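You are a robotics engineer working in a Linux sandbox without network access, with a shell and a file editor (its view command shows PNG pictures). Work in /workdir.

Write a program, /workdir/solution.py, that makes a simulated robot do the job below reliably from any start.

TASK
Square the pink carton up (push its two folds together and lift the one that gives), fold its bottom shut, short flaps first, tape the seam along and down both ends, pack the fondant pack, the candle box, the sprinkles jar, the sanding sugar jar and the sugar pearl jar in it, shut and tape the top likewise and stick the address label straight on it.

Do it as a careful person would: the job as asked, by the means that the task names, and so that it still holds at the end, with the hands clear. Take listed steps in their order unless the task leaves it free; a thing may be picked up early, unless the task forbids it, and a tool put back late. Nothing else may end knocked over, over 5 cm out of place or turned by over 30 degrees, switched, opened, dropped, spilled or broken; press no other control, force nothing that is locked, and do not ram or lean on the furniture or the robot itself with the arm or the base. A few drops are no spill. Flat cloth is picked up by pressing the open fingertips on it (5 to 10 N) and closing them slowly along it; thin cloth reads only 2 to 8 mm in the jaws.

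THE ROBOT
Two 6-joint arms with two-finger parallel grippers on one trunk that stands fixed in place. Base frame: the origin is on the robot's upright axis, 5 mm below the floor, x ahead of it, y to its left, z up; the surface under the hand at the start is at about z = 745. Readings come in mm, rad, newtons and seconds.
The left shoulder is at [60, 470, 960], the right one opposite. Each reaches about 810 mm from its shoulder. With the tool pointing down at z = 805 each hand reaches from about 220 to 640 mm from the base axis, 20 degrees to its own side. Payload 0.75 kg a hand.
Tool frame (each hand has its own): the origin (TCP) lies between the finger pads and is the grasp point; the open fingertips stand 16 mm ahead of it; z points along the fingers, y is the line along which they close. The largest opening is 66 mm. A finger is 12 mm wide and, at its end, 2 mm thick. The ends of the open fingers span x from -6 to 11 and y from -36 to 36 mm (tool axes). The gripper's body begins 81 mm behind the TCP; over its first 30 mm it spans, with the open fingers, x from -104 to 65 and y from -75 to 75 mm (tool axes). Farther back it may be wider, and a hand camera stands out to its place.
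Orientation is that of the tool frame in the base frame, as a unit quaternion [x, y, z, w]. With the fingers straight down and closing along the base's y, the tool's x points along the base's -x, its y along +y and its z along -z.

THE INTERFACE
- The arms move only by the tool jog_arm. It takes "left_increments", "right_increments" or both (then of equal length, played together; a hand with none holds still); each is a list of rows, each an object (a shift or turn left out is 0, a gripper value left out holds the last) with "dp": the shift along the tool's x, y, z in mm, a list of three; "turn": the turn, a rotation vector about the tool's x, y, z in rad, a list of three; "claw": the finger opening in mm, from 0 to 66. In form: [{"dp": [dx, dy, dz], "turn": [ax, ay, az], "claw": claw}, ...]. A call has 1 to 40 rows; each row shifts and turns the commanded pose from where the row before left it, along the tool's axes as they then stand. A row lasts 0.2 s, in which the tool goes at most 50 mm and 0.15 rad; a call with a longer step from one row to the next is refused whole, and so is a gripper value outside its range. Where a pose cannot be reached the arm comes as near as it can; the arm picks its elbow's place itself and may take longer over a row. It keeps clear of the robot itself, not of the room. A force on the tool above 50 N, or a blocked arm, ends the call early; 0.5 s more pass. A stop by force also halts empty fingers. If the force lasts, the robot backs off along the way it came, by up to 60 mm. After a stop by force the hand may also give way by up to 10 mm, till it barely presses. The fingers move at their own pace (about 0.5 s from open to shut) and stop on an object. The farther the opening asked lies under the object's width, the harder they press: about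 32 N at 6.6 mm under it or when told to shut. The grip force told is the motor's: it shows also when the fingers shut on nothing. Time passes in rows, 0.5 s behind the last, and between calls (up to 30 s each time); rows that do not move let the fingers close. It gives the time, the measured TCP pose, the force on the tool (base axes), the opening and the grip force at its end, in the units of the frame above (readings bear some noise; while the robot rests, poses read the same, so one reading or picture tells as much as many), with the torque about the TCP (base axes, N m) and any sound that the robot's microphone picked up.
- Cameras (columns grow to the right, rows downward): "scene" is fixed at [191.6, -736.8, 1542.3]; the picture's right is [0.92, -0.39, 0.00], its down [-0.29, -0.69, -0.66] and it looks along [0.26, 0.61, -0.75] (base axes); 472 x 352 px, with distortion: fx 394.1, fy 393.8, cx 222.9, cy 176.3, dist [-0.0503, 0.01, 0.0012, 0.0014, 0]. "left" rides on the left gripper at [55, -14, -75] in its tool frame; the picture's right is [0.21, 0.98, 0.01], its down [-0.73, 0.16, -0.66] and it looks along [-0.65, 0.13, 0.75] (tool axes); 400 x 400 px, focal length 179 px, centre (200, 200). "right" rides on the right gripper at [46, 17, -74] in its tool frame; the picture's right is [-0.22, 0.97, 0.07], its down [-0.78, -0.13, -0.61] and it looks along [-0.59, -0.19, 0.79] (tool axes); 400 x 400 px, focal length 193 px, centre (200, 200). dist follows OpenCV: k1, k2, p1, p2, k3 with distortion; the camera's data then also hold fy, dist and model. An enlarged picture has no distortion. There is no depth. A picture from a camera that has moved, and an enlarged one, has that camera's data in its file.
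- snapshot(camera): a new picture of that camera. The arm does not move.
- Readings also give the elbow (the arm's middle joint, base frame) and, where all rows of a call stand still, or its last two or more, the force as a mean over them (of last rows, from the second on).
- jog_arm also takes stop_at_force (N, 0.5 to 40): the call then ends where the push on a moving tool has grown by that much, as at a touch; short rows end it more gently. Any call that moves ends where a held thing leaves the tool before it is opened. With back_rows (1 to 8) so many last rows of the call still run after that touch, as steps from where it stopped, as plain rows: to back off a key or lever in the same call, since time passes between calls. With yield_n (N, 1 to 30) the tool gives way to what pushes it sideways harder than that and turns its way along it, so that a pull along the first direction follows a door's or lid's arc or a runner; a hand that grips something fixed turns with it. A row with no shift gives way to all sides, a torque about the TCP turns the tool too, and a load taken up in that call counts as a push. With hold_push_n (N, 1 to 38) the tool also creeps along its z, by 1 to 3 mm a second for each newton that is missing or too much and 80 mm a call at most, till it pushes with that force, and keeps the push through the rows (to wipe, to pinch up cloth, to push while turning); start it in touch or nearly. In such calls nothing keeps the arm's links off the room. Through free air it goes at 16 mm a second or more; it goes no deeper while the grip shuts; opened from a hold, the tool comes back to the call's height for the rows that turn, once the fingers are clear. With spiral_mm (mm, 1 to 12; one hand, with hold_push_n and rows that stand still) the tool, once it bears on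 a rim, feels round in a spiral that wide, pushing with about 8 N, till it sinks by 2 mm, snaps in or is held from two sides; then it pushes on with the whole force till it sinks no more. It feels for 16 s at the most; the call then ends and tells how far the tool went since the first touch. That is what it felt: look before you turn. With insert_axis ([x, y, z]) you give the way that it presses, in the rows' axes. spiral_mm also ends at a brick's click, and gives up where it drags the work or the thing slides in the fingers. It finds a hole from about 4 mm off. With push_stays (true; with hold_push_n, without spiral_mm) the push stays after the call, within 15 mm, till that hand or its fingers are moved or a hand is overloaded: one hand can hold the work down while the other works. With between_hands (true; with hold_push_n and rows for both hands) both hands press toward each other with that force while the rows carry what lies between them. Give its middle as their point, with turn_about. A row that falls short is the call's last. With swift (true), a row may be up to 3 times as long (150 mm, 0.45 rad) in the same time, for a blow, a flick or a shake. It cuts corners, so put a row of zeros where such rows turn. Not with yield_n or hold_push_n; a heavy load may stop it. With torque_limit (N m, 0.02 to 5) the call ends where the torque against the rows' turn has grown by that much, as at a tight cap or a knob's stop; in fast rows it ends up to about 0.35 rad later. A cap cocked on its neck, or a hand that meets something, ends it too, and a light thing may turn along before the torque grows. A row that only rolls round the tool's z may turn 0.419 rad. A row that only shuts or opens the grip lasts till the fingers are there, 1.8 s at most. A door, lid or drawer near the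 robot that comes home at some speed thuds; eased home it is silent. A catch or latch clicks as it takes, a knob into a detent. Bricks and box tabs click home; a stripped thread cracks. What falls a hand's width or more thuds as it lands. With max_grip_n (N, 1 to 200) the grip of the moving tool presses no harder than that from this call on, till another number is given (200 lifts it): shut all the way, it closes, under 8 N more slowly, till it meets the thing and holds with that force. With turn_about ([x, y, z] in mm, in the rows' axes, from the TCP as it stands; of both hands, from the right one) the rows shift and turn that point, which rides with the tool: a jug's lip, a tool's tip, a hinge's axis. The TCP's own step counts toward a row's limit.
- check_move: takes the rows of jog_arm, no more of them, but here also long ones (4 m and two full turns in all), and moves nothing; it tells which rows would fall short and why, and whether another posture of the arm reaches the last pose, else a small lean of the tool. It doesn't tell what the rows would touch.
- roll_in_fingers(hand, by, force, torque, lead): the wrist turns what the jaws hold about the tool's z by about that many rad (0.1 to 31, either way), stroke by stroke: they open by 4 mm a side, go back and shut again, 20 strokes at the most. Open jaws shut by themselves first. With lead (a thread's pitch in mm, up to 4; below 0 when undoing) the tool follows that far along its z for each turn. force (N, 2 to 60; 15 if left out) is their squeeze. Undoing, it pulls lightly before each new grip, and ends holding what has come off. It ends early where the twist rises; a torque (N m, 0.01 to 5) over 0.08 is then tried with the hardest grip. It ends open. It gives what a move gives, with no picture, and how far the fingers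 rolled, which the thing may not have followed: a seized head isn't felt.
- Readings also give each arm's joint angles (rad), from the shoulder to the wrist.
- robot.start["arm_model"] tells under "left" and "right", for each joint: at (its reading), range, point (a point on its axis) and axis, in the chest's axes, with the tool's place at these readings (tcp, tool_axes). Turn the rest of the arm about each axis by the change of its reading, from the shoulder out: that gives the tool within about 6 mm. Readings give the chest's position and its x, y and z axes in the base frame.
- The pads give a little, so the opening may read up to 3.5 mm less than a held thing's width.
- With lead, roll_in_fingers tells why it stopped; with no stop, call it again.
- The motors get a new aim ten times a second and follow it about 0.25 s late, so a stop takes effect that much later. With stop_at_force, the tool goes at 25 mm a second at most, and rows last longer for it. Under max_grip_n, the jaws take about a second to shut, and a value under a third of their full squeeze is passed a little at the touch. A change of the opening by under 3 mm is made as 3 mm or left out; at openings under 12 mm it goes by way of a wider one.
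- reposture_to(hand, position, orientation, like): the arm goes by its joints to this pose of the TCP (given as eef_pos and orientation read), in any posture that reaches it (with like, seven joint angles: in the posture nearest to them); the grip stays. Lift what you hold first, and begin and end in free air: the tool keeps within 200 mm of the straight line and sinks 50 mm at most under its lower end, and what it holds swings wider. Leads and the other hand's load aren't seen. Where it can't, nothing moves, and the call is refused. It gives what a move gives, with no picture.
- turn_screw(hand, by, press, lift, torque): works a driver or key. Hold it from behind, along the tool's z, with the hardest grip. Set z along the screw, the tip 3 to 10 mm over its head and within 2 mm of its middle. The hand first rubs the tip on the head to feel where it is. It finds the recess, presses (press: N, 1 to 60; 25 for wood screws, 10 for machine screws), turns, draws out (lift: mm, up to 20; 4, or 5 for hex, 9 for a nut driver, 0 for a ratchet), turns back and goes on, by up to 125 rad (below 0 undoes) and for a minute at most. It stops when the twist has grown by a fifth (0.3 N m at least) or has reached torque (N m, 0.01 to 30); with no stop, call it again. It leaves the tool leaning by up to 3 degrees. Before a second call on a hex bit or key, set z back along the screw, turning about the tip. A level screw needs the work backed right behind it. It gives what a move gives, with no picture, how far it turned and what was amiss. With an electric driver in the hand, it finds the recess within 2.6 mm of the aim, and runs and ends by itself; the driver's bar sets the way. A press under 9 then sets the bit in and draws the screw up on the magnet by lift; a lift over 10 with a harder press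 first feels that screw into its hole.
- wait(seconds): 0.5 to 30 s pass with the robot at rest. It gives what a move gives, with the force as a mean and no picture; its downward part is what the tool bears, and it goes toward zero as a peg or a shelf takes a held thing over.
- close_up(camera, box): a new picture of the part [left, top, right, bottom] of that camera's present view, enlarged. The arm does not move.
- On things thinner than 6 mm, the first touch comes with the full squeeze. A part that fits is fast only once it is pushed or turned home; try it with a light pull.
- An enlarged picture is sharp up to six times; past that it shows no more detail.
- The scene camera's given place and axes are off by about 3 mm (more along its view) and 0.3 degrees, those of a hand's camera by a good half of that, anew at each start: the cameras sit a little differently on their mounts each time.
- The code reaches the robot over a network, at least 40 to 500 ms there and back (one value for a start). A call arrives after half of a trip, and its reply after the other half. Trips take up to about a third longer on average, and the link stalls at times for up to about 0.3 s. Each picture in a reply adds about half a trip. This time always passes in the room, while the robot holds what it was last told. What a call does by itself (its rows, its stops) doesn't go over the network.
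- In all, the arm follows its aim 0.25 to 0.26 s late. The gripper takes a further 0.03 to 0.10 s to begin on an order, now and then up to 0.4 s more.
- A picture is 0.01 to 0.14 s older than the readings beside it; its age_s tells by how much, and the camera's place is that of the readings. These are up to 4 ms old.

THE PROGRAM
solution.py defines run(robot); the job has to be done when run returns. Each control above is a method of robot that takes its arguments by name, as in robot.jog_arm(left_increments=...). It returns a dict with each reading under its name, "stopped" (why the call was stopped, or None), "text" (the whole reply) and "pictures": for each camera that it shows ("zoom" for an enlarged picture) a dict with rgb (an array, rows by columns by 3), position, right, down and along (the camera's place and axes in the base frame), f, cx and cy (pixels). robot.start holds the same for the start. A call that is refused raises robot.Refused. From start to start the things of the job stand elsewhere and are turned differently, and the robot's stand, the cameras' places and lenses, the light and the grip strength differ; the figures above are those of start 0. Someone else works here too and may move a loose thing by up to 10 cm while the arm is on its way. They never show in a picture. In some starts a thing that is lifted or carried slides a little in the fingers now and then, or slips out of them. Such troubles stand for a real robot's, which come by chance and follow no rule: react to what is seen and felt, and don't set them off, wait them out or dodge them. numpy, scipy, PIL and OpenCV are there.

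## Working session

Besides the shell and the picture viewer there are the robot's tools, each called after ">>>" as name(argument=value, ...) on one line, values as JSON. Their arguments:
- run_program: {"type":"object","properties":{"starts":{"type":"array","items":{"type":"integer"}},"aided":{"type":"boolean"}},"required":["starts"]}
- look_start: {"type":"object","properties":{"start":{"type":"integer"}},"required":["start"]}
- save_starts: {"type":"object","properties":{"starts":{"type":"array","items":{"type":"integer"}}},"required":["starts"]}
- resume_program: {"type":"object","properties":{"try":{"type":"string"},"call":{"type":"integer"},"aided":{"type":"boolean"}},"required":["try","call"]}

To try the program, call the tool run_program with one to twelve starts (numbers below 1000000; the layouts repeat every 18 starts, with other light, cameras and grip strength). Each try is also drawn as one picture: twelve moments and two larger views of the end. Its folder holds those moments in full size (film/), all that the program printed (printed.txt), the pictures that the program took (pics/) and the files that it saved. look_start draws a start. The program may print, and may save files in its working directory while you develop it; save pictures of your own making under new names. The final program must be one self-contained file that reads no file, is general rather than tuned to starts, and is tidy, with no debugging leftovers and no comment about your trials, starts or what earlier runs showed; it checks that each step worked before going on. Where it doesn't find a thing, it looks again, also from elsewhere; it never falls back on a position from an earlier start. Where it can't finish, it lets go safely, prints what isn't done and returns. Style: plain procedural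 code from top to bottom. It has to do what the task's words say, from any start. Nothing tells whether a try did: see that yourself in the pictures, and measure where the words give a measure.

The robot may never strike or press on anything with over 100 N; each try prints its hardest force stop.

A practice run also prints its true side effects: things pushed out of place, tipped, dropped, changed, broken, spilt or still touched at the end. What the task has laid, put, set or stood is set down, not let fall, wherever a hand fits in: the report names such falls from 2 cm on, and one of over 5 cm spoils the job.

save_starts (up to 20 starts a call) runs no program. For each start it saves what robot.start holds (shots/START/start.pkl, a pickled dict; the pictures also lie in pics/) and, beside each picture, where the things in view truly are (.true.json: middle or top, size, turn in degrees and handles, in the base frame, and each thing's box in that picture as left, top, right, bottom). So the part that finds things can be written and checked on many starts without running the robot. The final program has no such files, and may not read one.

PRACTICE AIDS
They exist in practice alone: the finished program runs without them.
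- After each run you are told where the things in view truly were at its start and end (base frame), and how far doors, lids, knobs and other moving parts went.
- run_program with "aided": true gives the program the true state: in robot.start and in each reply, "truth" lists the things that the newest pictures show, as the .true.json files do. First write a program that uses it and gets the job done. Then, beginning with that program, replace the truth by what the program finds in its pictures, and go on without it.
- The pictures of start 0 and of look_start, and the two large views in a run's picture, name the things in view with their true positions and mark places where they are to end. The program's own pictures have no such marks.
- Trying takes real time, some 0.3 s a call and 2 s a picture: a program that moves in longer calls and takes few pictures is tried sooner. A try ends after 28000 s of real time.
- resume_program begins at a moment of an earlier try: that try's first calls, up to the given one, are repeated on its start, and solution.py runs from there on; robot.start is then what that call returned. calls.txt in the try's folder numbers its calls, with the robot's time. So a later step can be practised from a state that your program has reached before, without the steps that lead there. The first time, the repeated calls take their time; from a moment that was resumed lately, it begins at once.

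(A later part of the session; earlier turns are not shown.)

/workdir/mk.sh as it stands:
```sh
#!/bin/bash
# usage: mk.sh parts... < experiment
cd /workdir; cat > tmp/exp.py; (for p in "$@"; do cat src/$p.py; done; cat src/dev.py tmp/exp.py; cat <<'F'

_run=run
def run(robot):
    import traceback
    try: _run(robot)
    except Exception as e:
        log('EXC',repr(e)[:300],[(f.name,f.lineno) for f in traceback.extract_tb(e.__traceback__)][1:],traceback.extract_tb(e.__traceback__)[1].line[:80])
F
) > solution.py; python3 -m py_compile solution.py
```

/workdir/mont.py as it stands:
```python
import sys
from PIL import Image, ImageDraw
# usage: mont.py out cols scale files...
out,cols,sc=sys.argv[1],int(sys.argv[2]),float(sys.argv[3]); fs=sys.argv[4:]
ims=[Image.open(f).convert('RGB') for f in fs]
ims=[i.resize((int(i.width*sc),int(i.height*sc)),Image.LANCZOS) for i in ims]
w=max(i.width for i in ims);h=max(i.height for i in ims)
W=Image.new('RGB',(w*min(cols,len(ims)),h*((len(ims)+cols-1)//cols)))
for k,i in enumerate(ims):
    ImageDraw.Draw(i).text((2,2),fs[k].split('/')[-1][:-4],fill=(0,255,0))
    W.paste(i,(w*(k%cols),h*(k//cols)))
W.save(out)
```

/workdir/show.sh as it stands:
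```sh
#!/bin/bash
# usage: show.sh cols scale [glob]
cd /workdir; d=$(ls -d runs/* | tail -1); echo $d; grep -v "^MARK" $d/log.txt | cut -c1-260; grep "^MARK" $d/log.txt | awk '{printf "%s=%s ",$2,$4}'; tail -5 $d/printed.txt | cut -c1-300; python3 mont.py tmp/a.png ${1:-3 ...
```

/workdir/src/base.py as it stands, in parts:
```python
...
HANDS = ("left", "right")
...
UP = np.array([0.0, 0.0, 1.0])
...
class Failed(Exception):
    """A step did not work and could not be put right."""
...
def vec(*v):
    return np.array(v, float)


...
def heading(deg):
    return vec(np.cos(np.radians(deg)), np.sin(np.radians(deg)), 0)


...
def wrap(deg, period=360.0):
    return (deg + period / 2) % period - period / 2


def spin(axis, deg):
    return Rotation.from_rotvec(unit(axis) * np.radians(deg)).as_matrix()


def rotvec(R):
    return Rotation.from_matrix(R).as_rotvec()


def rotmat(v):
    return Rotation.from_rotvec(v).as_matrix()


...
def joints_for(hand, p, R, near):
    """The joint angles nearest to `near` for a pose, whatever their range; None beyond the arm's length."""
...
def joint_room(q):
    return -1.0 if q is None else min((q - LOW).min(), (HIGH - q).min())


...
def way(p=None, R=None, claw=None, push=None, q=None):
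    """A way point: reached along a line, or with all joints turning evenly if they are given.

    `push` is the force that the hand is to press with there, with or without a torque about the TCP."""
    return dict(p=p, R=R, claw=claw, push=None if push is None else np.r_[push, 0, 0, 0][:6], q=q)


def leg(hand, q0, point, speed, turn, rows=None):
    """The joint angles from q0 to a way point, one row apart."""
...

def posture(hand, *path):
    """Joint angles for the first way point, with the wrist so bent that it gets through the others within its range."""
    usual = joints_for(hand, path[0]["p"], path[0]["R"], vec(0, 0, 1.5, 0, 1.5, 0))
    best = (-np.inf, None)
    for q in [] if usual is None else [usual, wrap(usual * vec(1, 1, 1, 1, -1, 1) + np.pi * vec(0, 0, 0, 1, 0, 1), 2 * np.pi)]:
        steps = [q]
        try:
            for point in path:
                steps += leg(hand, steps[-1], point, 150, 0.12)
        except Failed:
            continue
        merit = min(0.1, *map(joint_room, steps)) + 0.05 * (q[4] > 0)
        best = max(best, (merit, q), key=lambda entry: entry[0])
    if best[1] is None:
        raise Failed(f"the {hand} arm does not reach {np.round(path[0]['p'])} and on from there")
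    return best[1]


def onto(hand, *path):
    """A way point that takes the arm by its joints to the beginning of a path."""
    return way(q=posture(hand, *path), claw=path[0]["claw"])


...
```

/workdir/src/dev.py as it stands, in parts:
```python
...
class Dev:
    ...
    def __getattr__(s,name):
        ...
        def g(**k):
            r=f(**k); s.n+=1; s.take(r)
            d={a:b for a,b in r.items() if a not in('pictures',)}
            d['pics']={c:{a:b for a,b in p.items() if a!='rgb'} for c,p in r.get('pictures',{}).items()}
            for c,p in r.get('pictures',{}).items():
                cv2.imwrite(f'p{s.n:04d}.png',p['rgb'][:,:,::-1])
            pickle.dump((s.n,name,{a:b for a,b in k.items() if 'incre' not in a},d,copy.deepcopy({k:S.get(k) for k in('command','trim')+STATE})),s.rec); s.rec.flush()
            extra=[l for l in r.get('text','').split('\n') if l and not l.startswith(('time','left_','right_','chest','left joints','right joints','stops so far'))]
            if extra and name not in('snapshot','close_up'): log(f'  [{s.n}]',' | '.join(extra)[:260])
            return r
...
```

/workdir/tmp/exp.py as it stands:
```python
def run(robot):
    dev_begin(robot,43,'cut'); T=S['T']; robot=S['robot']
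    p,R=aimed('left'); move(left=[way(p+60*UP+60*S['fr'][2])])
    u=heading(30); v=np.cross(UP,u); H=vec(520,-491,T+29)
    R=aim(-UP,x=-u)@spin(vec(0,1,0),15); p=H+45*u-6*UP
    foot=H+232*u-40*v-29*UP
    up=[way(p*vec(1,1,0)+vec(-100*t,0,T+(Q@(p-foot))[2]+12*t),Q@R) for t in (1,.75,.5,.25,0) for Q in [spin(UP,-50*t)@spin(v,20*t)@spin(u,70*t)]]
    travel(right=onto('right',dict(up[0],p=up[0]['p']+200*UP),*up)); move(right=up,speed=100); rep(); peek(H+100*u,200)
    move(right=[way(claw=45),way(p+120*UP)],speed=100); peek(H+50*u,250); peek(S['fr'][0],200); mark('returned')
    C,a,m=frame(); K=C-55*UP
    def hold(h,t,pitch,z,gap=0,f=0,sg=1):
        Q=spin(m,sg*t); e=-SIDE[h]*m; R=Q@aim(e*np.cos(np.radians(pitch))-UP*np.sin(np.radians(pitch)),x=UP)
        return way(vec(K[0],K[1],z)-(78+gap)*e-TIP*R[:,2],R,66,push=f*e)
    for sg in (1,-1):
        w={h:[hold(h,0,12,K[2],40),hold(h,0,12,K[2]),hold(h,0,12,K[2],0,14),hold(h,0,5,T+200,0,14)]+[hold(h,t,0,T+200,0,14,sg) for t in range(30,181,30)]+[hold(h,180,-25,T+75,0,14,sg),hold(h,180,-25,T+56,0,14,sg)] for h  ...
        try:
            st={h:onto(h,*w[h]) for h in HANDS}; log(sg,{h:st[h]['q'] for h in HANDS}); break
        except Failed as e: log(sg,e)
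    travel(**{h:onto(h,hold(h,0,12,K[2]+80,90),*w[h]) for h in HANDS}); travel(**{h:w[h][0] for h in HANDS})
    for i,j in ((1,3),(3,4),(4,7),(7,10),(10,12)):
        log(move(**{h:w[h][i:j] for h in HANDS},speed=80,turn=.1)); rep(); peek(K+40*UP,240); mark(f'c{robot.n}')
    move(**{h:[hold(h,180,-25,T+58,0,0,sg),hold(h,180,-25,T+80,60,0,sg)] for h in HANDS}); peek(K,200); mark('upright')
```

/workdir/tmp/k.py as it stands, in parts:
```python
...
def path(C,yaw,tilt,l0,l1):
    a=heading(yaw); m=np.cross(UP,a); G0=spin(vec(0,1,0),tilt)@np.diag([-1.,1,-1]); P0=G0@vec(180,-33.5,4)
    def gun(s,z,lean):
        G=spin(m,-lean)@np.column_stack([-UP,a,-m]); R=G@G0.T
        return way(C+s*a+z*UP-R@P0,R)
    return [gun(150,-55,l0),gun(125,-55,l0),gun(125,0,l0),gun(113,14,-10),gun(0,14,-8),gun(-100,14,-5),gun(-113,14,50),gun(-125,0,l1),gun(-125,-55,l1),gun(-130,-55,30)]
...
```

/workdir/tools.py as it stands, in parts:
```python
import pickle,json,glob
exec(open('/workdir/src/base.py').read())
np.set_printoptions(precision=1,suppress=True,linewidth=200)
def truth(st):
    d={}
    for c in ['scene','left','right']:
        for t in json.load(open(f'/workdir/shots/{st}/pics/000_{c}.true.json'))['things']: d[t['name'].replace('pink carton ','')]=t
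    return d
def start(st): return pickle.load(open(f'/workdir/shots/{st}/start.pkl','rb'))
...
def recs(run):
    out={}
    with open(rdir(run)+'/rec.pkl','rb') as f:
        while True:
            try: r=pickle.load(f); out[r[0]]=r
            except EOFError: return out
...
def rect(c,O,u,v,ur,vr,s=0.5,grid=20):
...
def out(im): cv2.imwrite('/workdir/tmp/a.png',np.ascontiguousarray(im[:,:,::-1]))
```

>>> resume_program(try="043_start6", call=152, aided=true)

```text
start 6: the program ran to its end; ended at 278 s after 8 calls; force stops 0; side effects: none; picture: runs/044_start6/film.png
truly, at the start (base frame, mm): pink carton middle [432.0, -75.0, 740.0], turned -91.0 degrees; fondant pack middle [306.0, 216.0, 754.0], turned 5.0 degrees; pink carton inside top [387.0, -74.0, 817.0], turned -91.0 degrees; candle box middle [445.0, 245.0, 751.0], turned 86.0 degrees; sprinkles jar middle [333.0, 128.0, 772.0], turned -109.0 degrees; sanding sugar jar middle [458.0, 92.0, 772.0], turned 113.0 degrees; sugar pearl jar middle [368.0, 320.0, 772.0], turned 46.0 degrees; address label middle [582.0, 206.0, 813.0], turned -80.0 degrees; pink carton left bottom flap middle [348.0, -38.0, 747.0], turned to 0.0 degrees (shut 90.0, open 0.0); pink carton front bottom flap middle [343.0, -73.0, 740.0], turned to 0.0 degrees (shut 90.0, open 0.0); pink carton back bottom flap middle [339.0, -223.0, 749.0], turned to 0.0 degrees (shut 90.0, open 0.0); pink carton left wall middle [433.0, -40.0, 747.0], turned to 2.0 degrees (shut 90.0, open 0.0); pink carton back wall middle [428.0, -225.0, 749.0], turned to 178.0 degrees (shut 90.0, open 0.0); pink carton left top flap middle [518.0, -42.0, 747.0], turned to 0.0 degrees (shut 90.0, open 0.0); pink carton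 front top flap middle [521.0, -78.0, 740.0], turned to 0.0 degrees (shut 90.0, open 0.0); label feeder middle [608.0, 210.0, 776.0], turned -80.0 degrees
truly, at the end (base frame, mm): pink carton middle [375.0, -88.0, 865.0], turned -13.0 degrees; fondant pack middle [306.0, 216.0, 754.0], turned 5.0 degrees; pink carton inside top [393.0, -13.0, 909.0], turned -13.0 degrees; candle box middle [445.0, 245.0, 751.0], turned 86.0 degrees; sprinkles jar middle [292.0, 340.0, 772.0], turned -108.0 degrees; sugar pearl jar middle [368.0, 320.0, 772.0], turned 46.0 degrees; address label middle [582.0, 206.0, 813.0], turned -80.0 degrees; blue tape gun middle [597.0, -419.0, 767.0], turned 31.0 degrees; label feeder middle [608.0, 210.0, 776.0], turned -80.0 degrees; pink carton back wall middle [416.0, 60.0, 865.0], turned to 92.6 degrees (shut 90.0, open 0.0); pink carton back bottom flap middle [408.0, 23.0, 915.0], turned to 90.2 degrees (shut 90.0, open 0.0); pink carton right wall middle [505.0, -39.0, 865.0], turned to 87.4 degrees (shut 90.0, open 0.0); leaflet middle [783.0, -65.0, 871.0], turned -82.0 degrees; pink carton right top flap middle [505.0, -39.0, 780.0], turned to 0.3 degrees (shut 90.0, open 0.0); pink carton back top flap middle [416.0, 60.0, 776.0], turned to -0.0 degrees (shut 90.0, open 0.0); pink carton front top flap middle [375.0, -87.0, 776.0], turned to 0.5 degrees (shut 90.0, open 0.0)
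truly, parts that move: pink carton left bottom flap turns from 90 (shut) to 0 (open) degrees: 0 at the start, 0 to 90 on the way, 89.9 at the end; pink carton front bottom flap turns from 90 (shut) to 0 (open) degrees: 0 at the start, 0 to 90.3 on the way, 90.2 at the end; pink carton back bottom flap turns from 90 (shut) to 0 (open) degrees: 0 at the start, 0 to 90.2 on the way, 90.2 at the end; pink carton left wall turns from 90 (shut) to 0 (open) degrees: 2 at the start, 2 to 87.4 on the way, 87.4 at the end; pink carton back wall turns from 90 (shut) to 0 (open) degrees: 178 at the start, 92.6 to 178 on the way, 92.6 at the end; pink carton left top flap turns from 90 (shut) to 0 (open) degrees: 0 at the start, -0.1 to 0 on the way, -0.1 at the end; pink carton front top flap turns from 90 (shut) to 0 (open) degrees: 0 at the start, 0 to 0.5 on the way, 0.5 at the end; pink carton back top flap turns from 90 (shut) to 0 (open) degrees: -10.3 at the start, -10.4 to -0 on the way, -0 at the end
```

```bash
cd /workdir; ./show.sh 4 0.8
```

```text
runs/044_start6
[155]  t=268.9 | l p[426 106 992] e[0 4 2] F[-2  0 -5] M[-1 -1  0] w62.2 | r p[ 557 -461  760] e[-1  7 -2] F[14  0 -5] M[1 1 1] w22.0
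[156]  TRUE bbf=90 fbf=90 lbf=90 btf=-0 ltf=-0 bw=93 lw=87 carton:[375 -88 865] y-13 t90 inside:[393 -13 909] y-13 tNone pe gun:[ 596 -417  770] y31 t3
[158]  TRUE bbf=90 fbf=90 lbf=90 btf=-0 ltf=-0 bw=93 lw=87 carton:[375 -88 865] y-13 t90 inside:[393 -13 909] y-13 tNone pe gun:[ 597 -419  767] y31 t0
[159]  TRUE bbf=90 fbf=90 lbf=90 btf=-0 bw=93 lw=87 rw=87 carton:[375 -88 865] y-13 t90 inside:[393 -13 909] y-13 tNone pe gun:[ 597 -419  767] y31 t0
1 {'left': array([ 0.4,  0.8,  1.7, -1.6, -1.3, -2.4]), 'right': array([ 0.5,  0.5,  2.3, -0.9, -1.2, -2.9])}
  [160] right hand out of reach, approached as far as the arm can: row 21 (row 21: joint 6 at its end (1 is at the shoulder); short by 17.0 mm and 0.122 rad)
EXC Failed('a hand was stopped on its way: out of reach') [('run', 452), ('travel', 279)] travel(**{h:onto(h,hold(h,0,12,K[2]+80,90),*w[h]) for h in HANDS}); travel(**{h:
returned=159 
```

View /workdir/tmp/a.png

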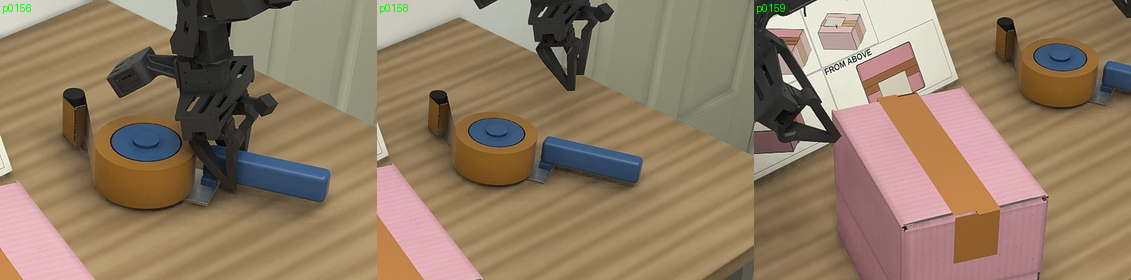

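```bash
cd /workdir; python3 - <<'E'
s=open('src/base.py').read()
i=s.index('def posture('); j=s.index('def onto(')
s=s[:i]+'''def posture(hand, *path):
    """Joint angles for the first way point, from which the arm gets through the others within its range."""
    steps = [joints_for(hand, path[0]["p"], path[0]["R"], vec(0, 0, 1.5, 0, 1.5, 0))]
    if steps[0] is not None and steps[0][4] < 0:
        steps[0] = wrap(steps[0] * vec(1, 1, 1, 1, -1, 1) + np.pi * vec(0, 0, 0, 1, 0, 1), 2 * np.pi)
    if joint_room(steps[0]) < 0:
        raise Failed(f"the {hand} arm does not reach {np.round(path[0]['p'])}")
    for point in path[1:]:
        steps += leg(hand, steps[-1], point, 150, 0.12)
    return steps[0]


'''+s[j:]
open('src/base.py','w').write(s)
E
sed -e "s/dev_begin(robot,43,'cut')/dev_begin(robot,44,'returned')/" -e '3,9d' tmp/exp.py > tmp/e2.py; ./mk.sh base < tmp/e2.py; head -4 tmp/exp.py; python3 dry.py 44 159 v | grep -v "^MARK\|TRUE" | head -4
```

```text
def run(robot):
    dev_begin(robot,44,'returned'); T=S['T']; robot=S['robot']
    C,a,m=frame(); K=C-55*UP
    def hold(h,t,pitch,z,gap=0,f=0,sg=1):
1 the left arm does not reach [417.  78. 939.]
-1 {'left': array([0.4, 0.8, 1.7, 1.5, 1.3, 0.7]), 'right': array([0.5, 0.5, 2.3, 2.2, 1.2, 0.3])}
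None
[162]  t=271.5 | l p[367  34 868] e[-50 -43   4] F[-1  0 -5] M[-1 -1  0] w66.0 | r p[355 -81 870] e[-19  23   6] F[ 0  0 -4] M[ 0 -2 -1] w66.0
```

>>> resume_program(try="044_start6", call=159, aided=true)

```text
start 6: the program ran to its end; ended at 298 s after 14 calls; force stops 0; side effects: none; picture: runs/045_start6/film.png
truly, at the start (base frame, mm): pink carton middle [432.0, -75.0, 740.0], turned -91.0 degrees; fondant pack middle [306.0, 216.0, 754.0], turned 5.0 degrees; pink carton inside top [387.0, -74.0, 817.0], turned -91.0 degrees; candle box middle [445.0, 245.0, 751.0], turned 86.0 degrees; sprinkles jar middle [333.0, 128.0, 772.0], turned -109.0 degrees; sanding sugar jar middle [458.0, 92.0, 772.0], turned 113.0 degrees; sugar pearl jar middle [368.0, 320.0, 772.0], turned 46.0 degrees; address label middle [582.0, 206.0, 813.0], turned -80.0 degrees; pink carton left bottom flap middle [348.0, -38.0, 747.0], turned to 0.0 degrees (shut 90.0, open 0.0); pink carton front bottom flap middle [343.0, -73.0, 740.0], turned to 0.0 degrees (shut 90.0, open 0.0); pink carton back bottom flap middle [339.0, -223.0, 749.0], turned to 0.0 degrees (shut 90.0, open 0.0); pink carton left wall middle [433.0, -40.0, 747.0], turned to 2.0 degrees (shut 90.0, open 0.0); pink carton back wall middle [428.0, -225.0, 749.0], turned to 178.0 degrees (shut 90.0, open 0.0); pink carton left top flap middle [518.0, -42.0, 747.0], turned to 0.0 degrees (shut 90.0, open 0.0); pink carton front top flap middle [521.0, -78.0, 740.0], turned to 0.0 degrees (shut 90.0, open 0.0); label feeder middle [608.0, 210.0, 776.0], turned -80.0 degrees
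truly, at the end (base frame, mm): pink carton middle [376.0, -89.0, 791.0], turned 167.0 degrees; fondant pack middle [306.0, 216.0, 754.0], turned 5.0 degrees; candle box middle [445.0, 245.0, 751.0], turned 86.0 degrees; sprinkles jar middle [292.0, 340.0, 772.0], turned -108.0 degrees; sugar pearl jar middle [368.0, 320.0, 772.0], turned 46.0 degrees; address label middle [582.0, 206.0, 813.0], turned -80.0 degrees; pink carton back wall middle [403.0, 63.0, 791.0], turned to 92.6 degrees (shut 90.0, open 0.0); pink carton front top flap middle [376.0, -88.0, 880.0], turned to 0.5 degrees (shut 90.0, open 0.0); pink carton back top flap middle [403.0, 63.0, 880.0], turned to -0.0 degrees (shut 90.0, open 0.0); pink carton back bottom flap middle [395.0, 25.0, 740.0], turned to 90.2 degrees (shut 90.0, open 0.0); pink carton front bottom flap middle [384.0, -51.0, 740.0], turned to 90.2 degrees (shut 90.0, open 0.0); pink carton left bottom flap middle [461.0, -31.0, 744.0], turned to 89.9 degrees (shut 90.0, open 0.0); pink carton left wall middle [499.0, -38.0, 791.0], turned to 87.4 degrees (shut 90.0, open 0.0); pink carton left top flap middle [499.0, -38.0, 876.0], turned to -0.2 degrees (shut 90.0, open 0.0); pink carton right wall middle [280.0, 12.0, 791.0], turned to 87.4 degrees (shut 90.0, open 0.0); pink carton right top flap middle [281.0, 12.0, 876.0], turned to 0.3 degrees (shut 90.0, open 0.0)
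truly, parts that move: pink carton left bottom flap turns from 90 (shut) to 0 (open) degrees: 0 at the start, 0 to 89.9 on the way, 89.9 at the end; pink carton front bottom flap turns from 90 (shut) to 0 (open) degrees: 0 at the start, 0 to 90.2 on the way, 90.2 at the end; pink carton back bottom flap turns from 90 (shut) to 0 (open) degrees: 0 at the start, 0 to 90.2 on the way, 90.2 at the end; pink carton left wall turns from 90 (shut) to 0 (open) degrees: 2 at the start, 2 to 87.4 on the way, 87.4 at the end; pink carton back wall turns from 90 (shut) to 0 (open) degrees: 178 at the start, 92.6 to 178 on the way, 92.6 at the end; pink carton left top flap turns from 90 (shut) to 0 (open) degrees: 0 at the start, -0.2 to 0 on the way, -0.2 at the end; pink carton front top flap turns from 90 (shut) to 0 (open) degrees: 0 at the start, 0 to 0.5 on the way, 0.5 at the end; pink carton back top flap turns from 90 (shut) to 0 (open) degrees: -10.4 at the start, -10.4 to -0 on the way, -0 at the end
```

```bash
cd /workdir; ./show.sh 3 0.9
```

```text
runs/045_start6
1 the left arm does not reach [417.  78. 939.]
-1 {'left': array([0.4, 0.8, 1.7, 1.6, 1.3, 0.7]), 'right': array([0.5, 0.5, 2.3, 2.2, 1.2, 0.3])}
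None
[162]  t=281.5 | l p[420  78 861] e[ 3  1 -2] F[-4 29  8] M[-1  0  3] w65.9 | r p[ 376 -108  864] e[ 2 -3  1] F[ -5 -25   4] M[ 5 -3 -2] w65.8
[163]  TRUE bbf=90 fbf=90 lbf=90 btf=-0 ftf=0 bw=93 lw=87 rw=87 carton:[379 -89 865] y-13 t90 inside:[396 -15 909] y-13 tNone
None
[164]  t=283.6 | l p[414  75 931] e[-2 -2 -9] F[15 13 -8] M[ 1 -2  8] w65.9 | r p[ 373 -107  943] e[-1 -3  3] F[  2 -12  -5] M[ 3 -2 -8] w65.9
[165]  TRUE bbf=90 fbf=90 lbf=90 btf=-0 ftf=0 bw=93 lw=87 rw=87 carton:[375 -92 945] y-12 t94 inside:[392 -14 985] y-12 tNone
None
[166]  t=288.2 | l p[416  74 938] e[ 0 -3 -1] F[ 2 20  2] M[-1  3  0] w65.9 | r p[ 369 -107  936] e[-5 -2 -2] F[ -7 -22   3] M[-1  0  1] w65.9
[167]  TRUE bbf=90 fbf=90 lbf=90 rbf=90 btf=-0 bw=93 lw=87 rw=87 carton:[375 -91 943] y120 t90 inside:[348  -6 942] y120 tNone
None
[168]  t=292.9 | l p[417  74 937] e[ 0 -3 -1] F[ 1 20  3] M[0 1 5] w65.9 | r p[ 373 -108  934] e[-1 -3 -4] F[ -6 -19   1] M[-2  1 -6] w65.9
[169]  TRUE bbf=90 fbf=90 lbf=90 rbf=90 btf=-0 ftf=0 bw=93 lw=87 carton:[376 -91 944] y167 t92 inside:[393 -18 897] y167 tNone
None
[170]  t=295.9 | l p[413  76 797] e[-3  1 -4] F[-3 26  5] M[0 1 5] w65.9 | r p[ 373 -106  804] e[-1 -3  3] F[ -8 -23   7] M[-3  1 -6] w65.9
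[171]  TRUE bbf=90 fbf=90 lbf=90 btf=-0 ftf=0 ltf=-0 bw=93 lw=87 rw=87 carton:[375 -89 796] y167 t92
[173]  TRUE bbf=90 fbf=90 lbf=90 btf=-0 ftf=0 ltf=-0 bw=93 lw=87 rw=87 carton:[376 -89 791] y167 t90
c163=163 c165=165 c167=167 c169=169 c171=171 upright=173 
```

View /workdir/tmp/a.png

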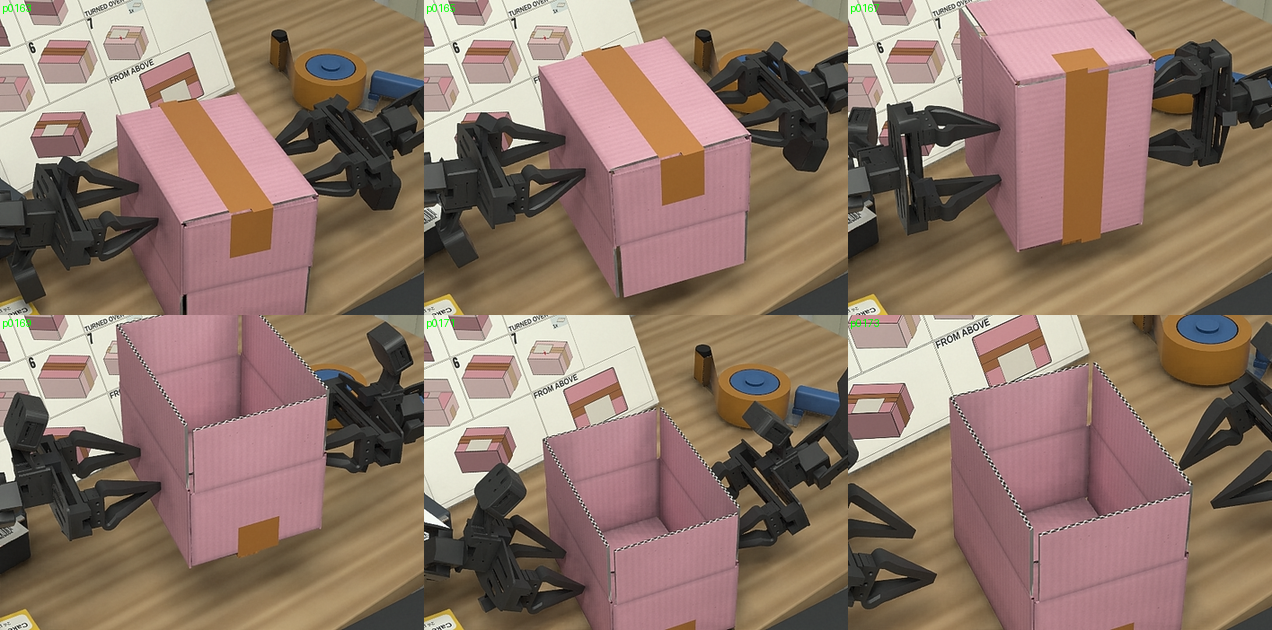

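```bash
cd /workdir; grep -h "TRUE" runs/027_start6/log.txt | cut -c1-100 | tail -12; cat > tmp/kin.py <<'E'
import sys; sys.path.insert(0,'/workdir')
from tools import *
def trace(h,path,flip=False):
    q=joints_for(h,path[0]['p'],path[0]['R'],vec(0,0,1.5,0,1.5,0))
    if q is None: return None
    if (q[4]<0)!=flip: q=wrap(q*vec(1,1,1,1,-1,1)+np.pi*vec(0,0,0,1,0,1),2*np.pi)
    Q=[q]
    for w0,w1 in zip(path,path[1:]):
        tw=rotvec(w0['R'].T@w1['R']); n=int(max(np.linalg.norm(w1['p']-w0['p'])/15,np.linalg.norm(tw)/.1))+1
        for k in range(1,n+1):
            q=joints_for(h,w0['p']+(w1['p']-w0['p'])*k/n,w0['R']@rotmat(tw*k/n),Q[-1])
            if q is None: return None
            Q.append(q)
    return np.array(Q)
def tape(C,yaw,tilt=15,top=64):
    a=heading(yaw); m=np.cross(UP,a); P0=vec(-187,-33.5,-6)@spin(vec(0,1,0),tilt); G0=spin(vec(0,1,0),-tilt)@np.diag([-1.,1,-1])
    def gun(s,z,lean):
        G=spin(m,-lean)@np.column_stack([-UP,a,-m]); R=G@G0.T; return way(C+s*a+z*UP-R@P0,R)
    return [gun(*k) for k in ((145,-55,-15),(125,-55,-15),(125,0,-15),(120,24,-8),(90,22,0),(-95,14,10),(-112,15,20),(-140,14,35),(-150,0,55),(-140,-30,top),(-125,-60,top),(-127,-60,38),(-180,-30,30))]
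def score(Q):
    if Q is None: return '  --  '
    return f"{min(map(joint_room,Q))*57:3.0f}/{np.abs(Q[:,4]).min()*57:2.0f}"
if __name__=='__main__':
    R=recs(43); print([np.delete(R[n][3]['right_joint angles'],2) for n in (134,136,140,148)])
    for z in (915,842):
      for tilt in (15,30):
        print('z',z,'tilt',tilt)
        for yaw in (15,0,-15,-30):
            print(yaw,' | '.join(' '.join(score(trace('right',tape(vec(x,y,z),yaw,tilt))) for y in (-160,-100,-40,20)) for x in (350,390,430)))
E
python3 tmp/kin.py
```

```text
[63]  TRUE bbf=-0 fbf=-1 lbf=40 rbf=-0 btf=-0 ltf=-0 bw=96 lw=84 rw=84 carton:[ 317 -167  865] y-87 
[67]  TRUE bbf=-0 fbf=-3 lbf=44 rbf=3 ftf=0 ltf=-0 bw=97 lw=83 rw=83 carton:[314 -10 865] y-80 t90 i
[69]  TRUE bbf=-2 fbf=-5 lbf=74 rbf=59 ftf=1 ltf=-0 bw=94 lw=86 rw=86 carton:[321  -3 865] y-80 t90 
[71]  TRUE bbf=-2 fbf=-2 lbf=44 rbf=29 ftf=1 ltf=-0 bw=96 lw=84 rw=84 carton:[317   2 865] y-79 t90 
[73]  TRUE bbf=-2 fbf=-4 lbf=101 rbf=88 ftf=2 ltf=-0 bw=93 lw=87 rw=87 carton:[316  -8 865] y-80 t90
[75]  TRUE bbf=-1 fbf=-2 lbf=56 rbf=45 ftf=1 ltf=-0 bw=94 lw=86 rw=86 carton:[315  -6 865] y-78 t90 
[77]  TRUE bbf=0 fbf=-3 lbf=109 rbf=105 ftf=1 ltf=-0 bw=93 lw=87 rw=87 carton:[315 -10 865] y-80 t90
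[79]  TRUE bbf=-0 fbf=-2 lbf=59 rbf=57 ftf=-0 ltf=-0 bw=93 lw=87 rw=87 carton:[315  -7 865] y-79 t90
[81]  TRUE bbf=1 fbf=-4 lbf=116 rbf=104 btf=-1 ltf=-0 bw=88 lw=92 rw=92 carton:[310 -16 865] y-80 t9
[83]  TRUE bbf=-1 fbf=-2 lbf=70 rbf=60 btf=1 ltf=-0 bw=93 lw=87 rw=87 carton:[313  -8 865] y-78 t90 
[array([ 1.3,  0.1,  2.2,  2.8,  0.9, -0.5]), array([ 1.4,  0.3,  2.2,  3. ,  1. , -1.1]), array([ 1.4,  0.4,  2.2,  2.9,  1.1, -1.1]), array([ 1.2,  0.3,  2.2,  2.8,  1.1, -0.4])]
z 915 tilt 15
15  10/86   3/79   --     --   |   --     --     --     --   |   --     --     --     --  
0  12/68  21/65  16/62   7/58 |  15/75  12/69   4/65   --   |   4/76   --     --     --  
-15  -6/56  -6/56  -7/53  -8/49 |   6/59   4/57   1/54  -1/49 |  17/62  13/58   9/54   6/49
-30 -28/55 -28/54 -29/51 -31/46 | -18/55 -20/53 -23/49 -25/44 |  -9/55 -13/52 -16/48 -19/42
z 915 tilt 30
15  10/89   3/81   --     --   |  -4/83   --     --     --   |   --     --     --     --  
0  19/86  17/80  12/73   3/64 |  13/83   9/76   1/68   --   |   3/79   --     --     --  
-15  11/81   7/76   5/71   4/65 |  20/82  15/76  12/70  10/62 |  17/78  14/72  10/65   2/57
-30 -10/74 -12/69 -13/62 -14/55 |  -3/74  -5/68  -7/62  -9/54 |   4/74   1/68  -2/61  -4/54
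z 842 tilt 15
15   4/88  -5/81   --     --   |   --     --     --     --   |   --     --     --     --  
0  12/83  13/77   8/70  -0/63 |   8/82   4/75  -4/68   --   |  -4/78   --     --     --  
-15  -6/78  -6/73  -7/67  -8/61 |   6/78   3/72   1/65  -1/58 |  13/75  11/69   7/62   0/55
-30 -25/74 -26/69 -27/63 -29/55 | -17/72 -19/67 -21/61 -23/54 |  -9/71 -12/66 -15/60 -18/52
z 842 tilt 30
15   1/92  -8/83   --     --   |   --     --     --     --   |   --     --     --     --  
0   9/91   8/85   2/78  -7/67 |   4/88  -1/81 -10/70   --   |  -8/81   --     --     --  
-15  11/91   8/86   5/80   4/73 |  14/88  12/82   8/76   3/68 |   8/83   5/78   0/71  -9/60
-30 -10/89 -11/81 -12/73 -13/64 |  -3/89  -5/80  -7/72  -9/64 |   4/85   1/80  -2/71  -4/63
```

```bash
cd /workdir; cat > tmp/lay.py <<'E'
import sys; sys.path.insert(0,'/workdir')
from tools import *
ims=[]
for st in range(18):
    t=truth(st); s=start(st); T=t['pink carton']['centre'][2]-1.5
    O=vec(0,0,T); u=vec(0,-1,0); v=vec(1,0,0); sc=3.6
    im=rect(s['pictures']['scene'],O,u,v,(-480,850),(100,880),sc,0)
    for h in HANDS:
        b=rect(s['pictures'][h],O,u,v,(-480,850),(100,880),sc,0); k=(im.max(2)<75)&(b.max(2)>75); im[k]=b[k]
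    px=lambda P:(int((480-P[1])/sc),int((880-P[0])/sc))
    def box(c,yaw,L,W,col):
        a=heading(yaw);m=np.cross(UP,a); cv2.polylines(im,[np.array([px(vec(*c)+i*L/2*a+j*W/2*m) for i,j in((1,1),(1,-1),(-1,-1),(-1,1))])],True,col,1)
    if 'label feeder' in t: box(t['label feeder']['centre'],t['label feeder']['yaw'],120,118,(0,255,255))
    if 'address label' in t: box(t['address label']['centre'],t['address label']['yaw'],76,114,(0,255,255))
    box((390,-60,0),-15,226,156,(0,255,0))
    for x in (200,300): cv2.line(im,px((x,100)),px((x,-200)),(255,255,0),1)
    cv2.putText(im,str(st),(3,15),0,.6,(255,0,0),2); ims.append(im)
out(np.vstack([np.hstack((ims+[ims[0]*0]*2)[i:i+4]) for i in range(0,20,4)]))
E
python3 tmp/lay.py
```

```text
Traceback (most recent call last):
  File "/workdir/tmp/lay.py", line 5, in <module>
    t=truth(st); s=start(st); T=t['pink carton']['centre'][2]-1.5
                                ~^^^^^^^^^^^^^^^
KeyError: 'pink carton'
```

View /workdir/tmp/a.png

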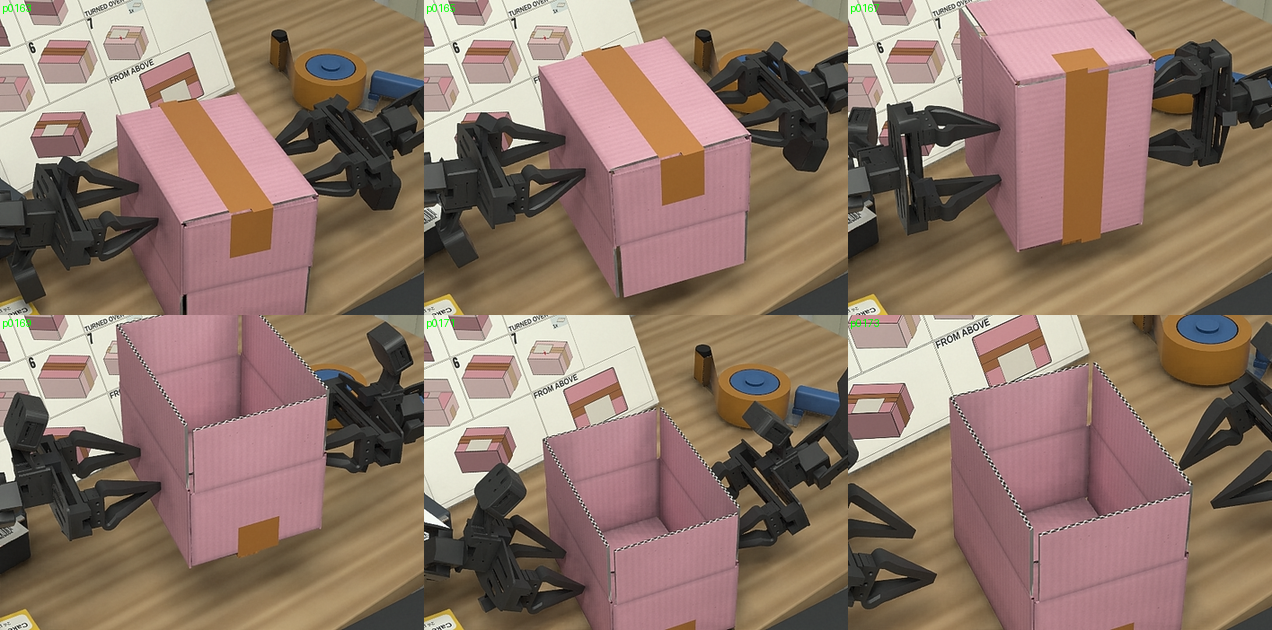

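```bash
cd /workdir; cat >> tools.py <<'E'
def table(st): return float(np.median([t['foot_top_z'][0] for k,t in truth(st).items() if k.split()[-1] in('jar','box','pack','feeder')]))
E
sed -i "s/T=t\['pink carton'\]\['centre'\]\[2\]-1.5/T=table(st)/" tmp/lay.py; python3 tmp/lay.py
```

```text
(no output)
```

View /workdir/tmp/a.png

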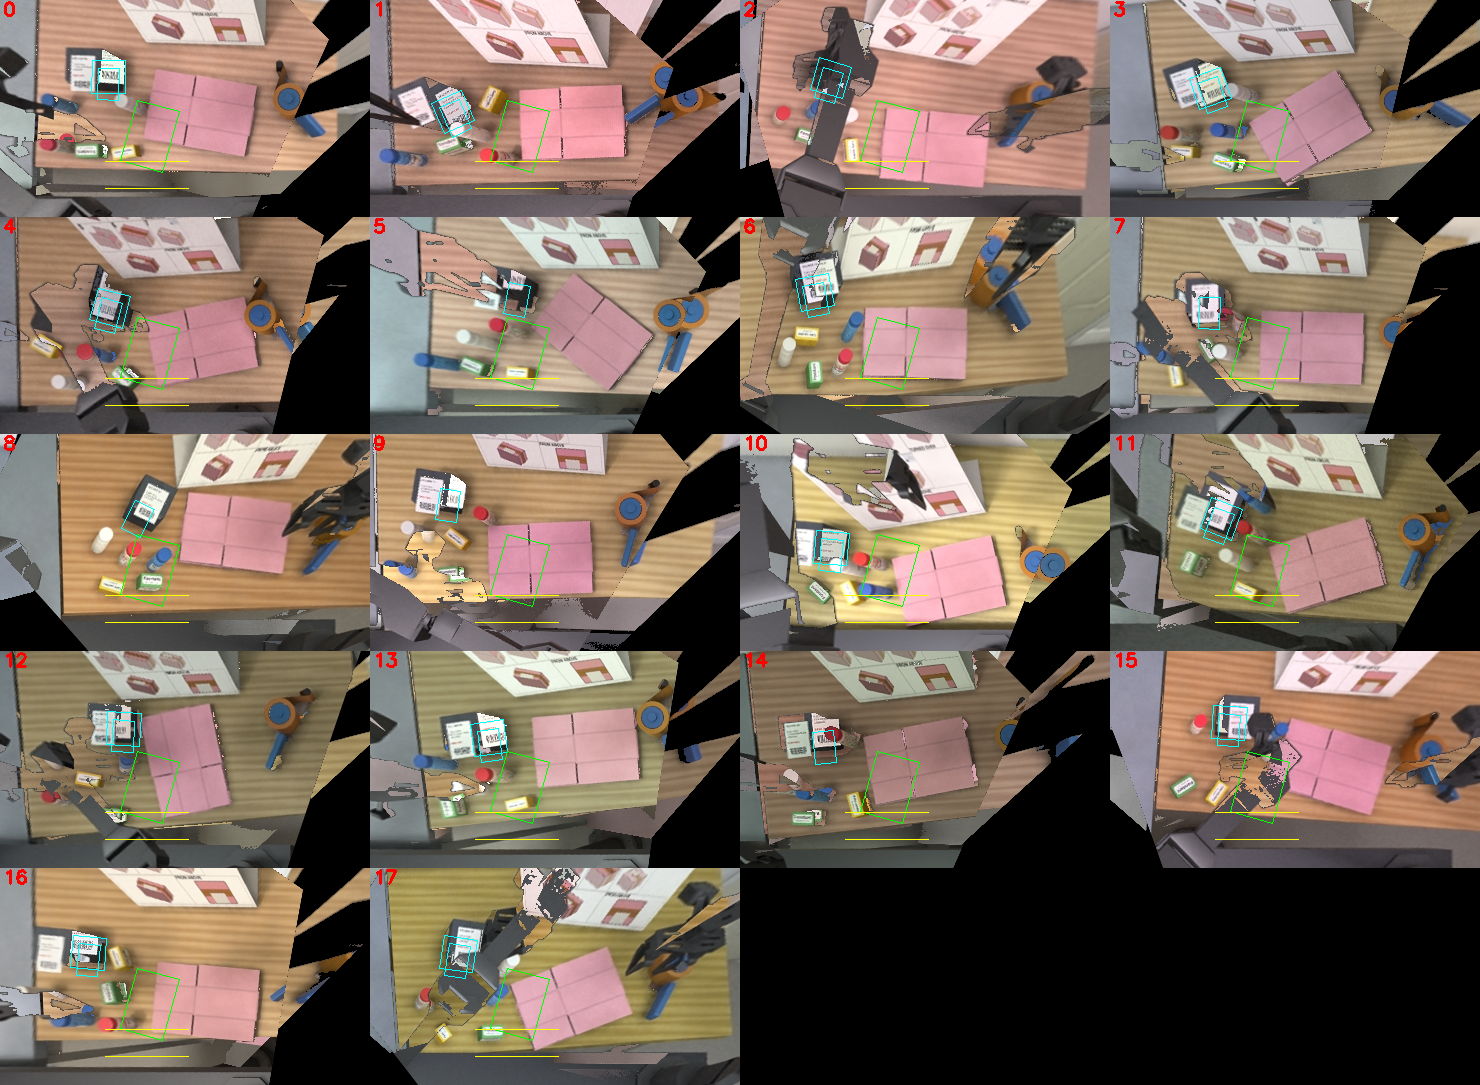

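```bash
cd /workdir; for r in 027 028 029 030 031 032 033 034 035; do echo -n "$r: "; grep -ho "lbf=[-0-9]*" runs/${r}_start6/log.txt | cut -c5- | tr '\n' ' '; echo -n " | "; grep -ho "fbf=[-0-9]*" runs/${r}_start6/log.txt | cut -c5- | tr '\n' ' ';  echo -n " | "; grep -ho "bbf=[-0-9]*" runs/${r}_start6/log.txt | cut -c5- | tr '\n' ' '; echo; done; grep -A1 "^\[76\]\|^\[80\]" runs/027_start6/log.txt | cut -c1-200; sed -n '/^def run(robot)/,/^_run=run/p' runs/027_start6/solution.py | sed '/^_run/,$d' | tail -9; grep -v MARK runs/035_start6/log.txt | cut -c1-170
```

```text
027: 40 44 74 44 101 56 109 59 116 70  | -1 -3 -5 -2 -4 -2 -3 -2 -4 -2  | -0 -0 -2 -2 -2 -1 0 -0 1 -1 
028: 64 64 64 64 64 64 64  | -0 5 6 6 6 1 0  | -1 4 5 5 5 1 0 
029: 95 95 92 88 98 88 88  | -2 -1 22 31 31 10 10  | -1 -1 -1 -1 -1 -1 -1 
030: 98 98 98 98 98 98  | -2 -2 -1 -1 -1 -1  | -1 2 9 16 24 27 
031:  |  | 
032: 87 86 89 92 78 78 78  | -0 -0 1 21 7 7 7  | 28 28 42 49 20 20 20 
033: 79 79 80 82  | 9 10 6 3  | 20 22 29 32 
034:  |  | 
035: 100 96 93 94 94 93 88  | -2 21 41 58 66 66 34  | -1 -1 -1 -1 -1 -1 -1 
[76] 150 t=124.5 | l p[383  61 911] e[ 3.2 -7.3 23.9] F[-5  4 13] M[-1 -9  1] w50.1 | r p[381 -74 912] e[-8.4 13.9 25.1] F[-2  0 13] M[0 9 2] w50.1
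[77]  TRUE bbf=0 fbf=-3 lbf=109 rbf=105 ftf=1 ltf=-0 bw=93 lw=87 rw=87 carton:[315 -10 865] y-80 t90 inside:[390   4 909] y-80 tNone
--
[80] 175 t=131.2 | l p[378  68 910] e[ -0.8 -20.3  32.2] F[  7 -18  20] M[ 7 -7  0] w49.7 | r p[375 -80 913] e[-15.1  27.9  36.1] F[ 4 18 23] M[-12  11  -4] w49.6
[81]  TRUE bbf=1 fbf=-4 lbf=116 rbf=104 btf=-1 ltf=-0 bw=88 lw=92 rw=92 carton:[310 -16 865] y-80 t90 inside:[385  -2 909] y-80 tNone
        return way(H+r*(np.cos(t)*UP+np.sin(t)*a*g)+7*(np.sin(t)*UP-np.cos(t)*a*g)-16*R[:,2],R,claw)
    w={'left':tip('left',10),'right':tip('right',0,back=20)}
    move(**{h:way(q=posture(h,w[h]['p'],w[h]['R']),claw=50) for h in HANDS})
    move(left=tip('left',45),right=tip('right',10),speed=50)
    M[:2]=(385,-10); move(left=tip('left',45),right=tip('right',10),speed=80); peek(vec(400,-30,870),280); mark('mid')
    for deg in (90,120,150,175):
        move(**{h:[tip(h,x) for x in np.linspace(50,deg,6)] for h in HANDS},speed=80); rep(deg); peek(vec(400,-30,870),280)
        move(**{h:[tip(h,x) for x in np.linspace(deg,30,6)] for h in HANDS},speed=80); peek(vec(400,-30,870),280); mark(f'out{deg}')

{'left': array([ 0.7, -0.1,  2.4,  1.8,  0.6, -1.9]), 'right': array([ 0.4,  0.2,  2. ,  1.3,  1.1, -1.7])}
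[87]  t=146.2 | l p[320  64 928] e[6 4 1] F[-1  3 16] M[ 7 -4  3] w65.2 | r p[345 -80 925] e[ 3 -2 -2] F[ 2 -1 13] M[-3 -4 -1] w64.8
[88]  TRUE bbf=-1 fbf=-2 lbf=100 rbf=101 ltf=-0 rtf=0 lw=87 rw=87 carton:[314  -9 865] y-78 t90 inside:[390   7 909] y-78 tNone
[89]  t=148.2 | l p[331  58 942] e[6 2 4] F[-3  5  7] M[ 5 -6 -7] w65.7 | r p[358 -70 939] e[7 0 1] F[-2 -4 12] M[-4 -6  3] w64.5
[90]  TRUE bbf=-1 fbf=21 lbf=96 rbf=94 ltf=-0 bw=93 lw=87 rw=87 carton:[307 -11 865] y-78 t90 inside:[382   6 909] y-78 tNone
[91]  t=150.0 | l p[344  59 943] e[5 0 4] F[-5  3 14] M[ 8 -2 -4] w55.9 | r p[369 -65 940] e[5 1 1] F[-2 -2 12] M[-3 -3  2] w56.1
[92]  TRUE bbf=-1 fbf=41 lbf=93 rbf=93 ltf=-0 bw=93 lw=87 rw=87 carton:[310  -9 865] y-79 t90 inside:[386   6 909] y-79 tNone
[93]  t=151.6 | l p[350  60 936] e[ 4 -1  1] F[-4  2 14] M[ 6  1 -2] w45.2 | r p[375 -65 933] e[ 3  2 -2] F[-3 -3 13] M[-5  0  2] w46.1
[94]  TRUE bbf=-1 fbf=58 lbf=94 rbf=94 ltf=-0 bw=93 lw=87 rw=87 carton:[308  -9 865] y-79 t90 inside:[383   5 909] y-79 tNone
[95]  t=153.8 | l p[339  70 931] e[-4 -6  2] F[  7 -17   2] M[-12  -6   1] w33.7 | r p[360 -67 927] e[-15  14  -1] F[ 1 11 10] M[4 1 1] w29.5
[96]  TRUE bbf=-1 fbf=66 lbf=94 rbf=94 rtf=0 bw=93 lw=87 rw=87 carton:[296   0 865] y-79 t90 inside:[372  14 909] y-79 tNone
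[97]  t=155.9 | l p[326  75 931] e[-13 -19   7] F[ 11 -33   0] M[-14  -6   2] w31.6 | r p[345 -66 929] e[-34  33   5] F[ 0 27  4] M[10 -1 -2] w22.5
[98]  TRUE bbf=-1 fbf=66 lbf=93 rbf=87 rtf=0 bw=93 lw=87 rw=87 carton:[283   5 865] y-80 t90 inside:[359  18 910] y-80 tNone
[99]  t=158.3 | l p[331 140 960] e[0 1 4] F[ 6 -6 -3] M[ 1 -1  1] w39.6 | r p[ 387 -144  954] e[-1  0 -2] F[ 8  5 -3] M[ 0  1 -2] w40.5
[100]  TRUE bbf=-1 fbf=34 lbf=88 rbf=82 ltf=-0 rtf=0 lw=87 rw=87 carton:[331 -12 865] y-78 t90 inside:[407   4 909] y-78 tNone
{'left': array([ 0.6,  0. ,  2.3,  1.8,  0.7, -0.7]), 'right': array([ 0.4,  0.3,  1.9,  1.3,  1.2, -0.5])}
```

```bash
cd /workdir; for r in 028 029 030; do echo "== $r"; sed -n '/^def run(robot)/,/^_run=run/p' runs/${r}_start6/solution.py | sed '/^_run/,$d' | cut -c1-210 | tail -n +3 | head -9; done; python3 - <<'E'
from PIL import Image
a=Image.open('runs/045_start6/p0173.png').crop((0,170,130,330)).resize((520,640),Image.LANCZOS)
b=Image.open('runs/045_start6/p0167.png').crop((0,90,200,270)).resize((711,640),Image.LANCZOS)
c=Image.new('RGB',(1231,640)); c.paste(a,(0,0)); c.paste(b,(520,0)); c.save('tmp/a.png')
E
```

```text
== 028
    move(**{h:way(aimed(h)[0]+vec(-20,150*SIDE[h],80)) for h in HANDS})
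    O,F,th=true_carton(); a,b,n=F.T; d=np.cos(np.radians(th))*a+np.sin(np.radians(th))*n
    G=O*vec(1,1,0)+UP*(T+243)-1.5*n; R=aim(-UP,y=n if 0 else -n)
    move(right=[way(q=posture('right',G+50*UP,R),claw=40),way(G,R)]); log(S['aim']['right']); move(right=way(claw=0)); rep()
    M=vec(400,-30,T+175.5); G2=M+vec(0,-76.5,67.5); R2=spin(UP,-bearing(a))@R
    move(right=[way(G+10*UP),way(G2+10*UP,R2),way(G2-3*UP)],speed=100); log(S['aim']['right'])
    move(right=[way(claw=30),way(),way(G2+60*UP)]); peek(M-50*UP,280); mark('turned')
    O,F,th=true_carton(); a,b,n=F.T; M[:2]=(O+75*n)[:2]
    def tip(h,deg,r=50,back=0,claw=66):
== 029
    move(**{h:way(aimed(h)[0]+vec(-20,100*SIDE[h],50)) for h in HANDS})
    O,F,th=true_carton(); a,b,n=F.T; a=unit(a*vec(1,1,0)); O[2]=T+175.5; m=np.cross(UP,a)
    def tip(h,r,d,z,roll,claw):
        e=SIDE[h]*a; R=spin(np.cross(UP,m),roll)@aim(e*np.sin(np.radians(60))-0.5*UP,x=-UP); s=np.sign(aim(e-UP,x=-UP)[:,1]@m)
        return way(O+(r-110)*e+d*m+z*UP-R@vec(0,s*(claw/2+1),16),R,claw)
    arc=lambda h,t:tip(h,50*np.sin(np.radians(t))-5*np.cos(np.radians(t)),28,50*np.cos(np.radians(t))+3*np.sin(np.radians(t)),0,50)
    w={h:arc(h,-20) for h in HANDS}
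    move(**{h:way(q=posture(h,w[h]['p'],w[h]['R']),claw=50) for h in HANDS}); log(S['aim'])
    move(**{h:[arc(h,t) for t in (20,50,75,100)] for h in HANDS},speed=60); rep(); peek(O+60*m,220); mark('short')
== 030
    travel(**{h:way(aimed(h)[0]+vec(-20,100*SIDE[h],50)) for h in HANDS})
    O,F,th=true_carton(); a,b,n=F.T; a=unit(a*vec(1,1,0)); O[2]=T+175.5; m=np.cross(UP,a)
    O=O+150*m+150*np.cos(np.radians(th))*a; m=-m; S['h']=(O,a,m)
    def tip(h,r,d,z,roll,claw):
        e=SIDE[h]*a; R=spin(np.cross(UP,m),roll)@aim(e*np.sin(np.radians(55))-np.cos(np.radians(55))*UP,x=-UP); s=np.sign(aim(e-UP,x=-UP)[:,1]@m)
        return way(O+(r-110)*e+d*m+z*UP-R@vec(0,s*(claw/2+1),16),R,claw)
    arc=lambda h,t:tip(h,45*np.sin(np.radians(t))-5*np.cos(np.radians(t)),{'right':22,'left':70}[h],45*np.cos(np.radians(t))+3*np.sin(np.radians(t)),0,{'right':44,'left':0}[h])
    w={h:arc(h,-30) for h in HANDS}
    travel(**{h:way(q=posture(h,w[h]['p']+20*UP,w[h]['R']),claw=w[h]['claw']) for h in HANDS}); log(S['aim'],{h:1000*S['trim'][h] for h in HANDS})
```

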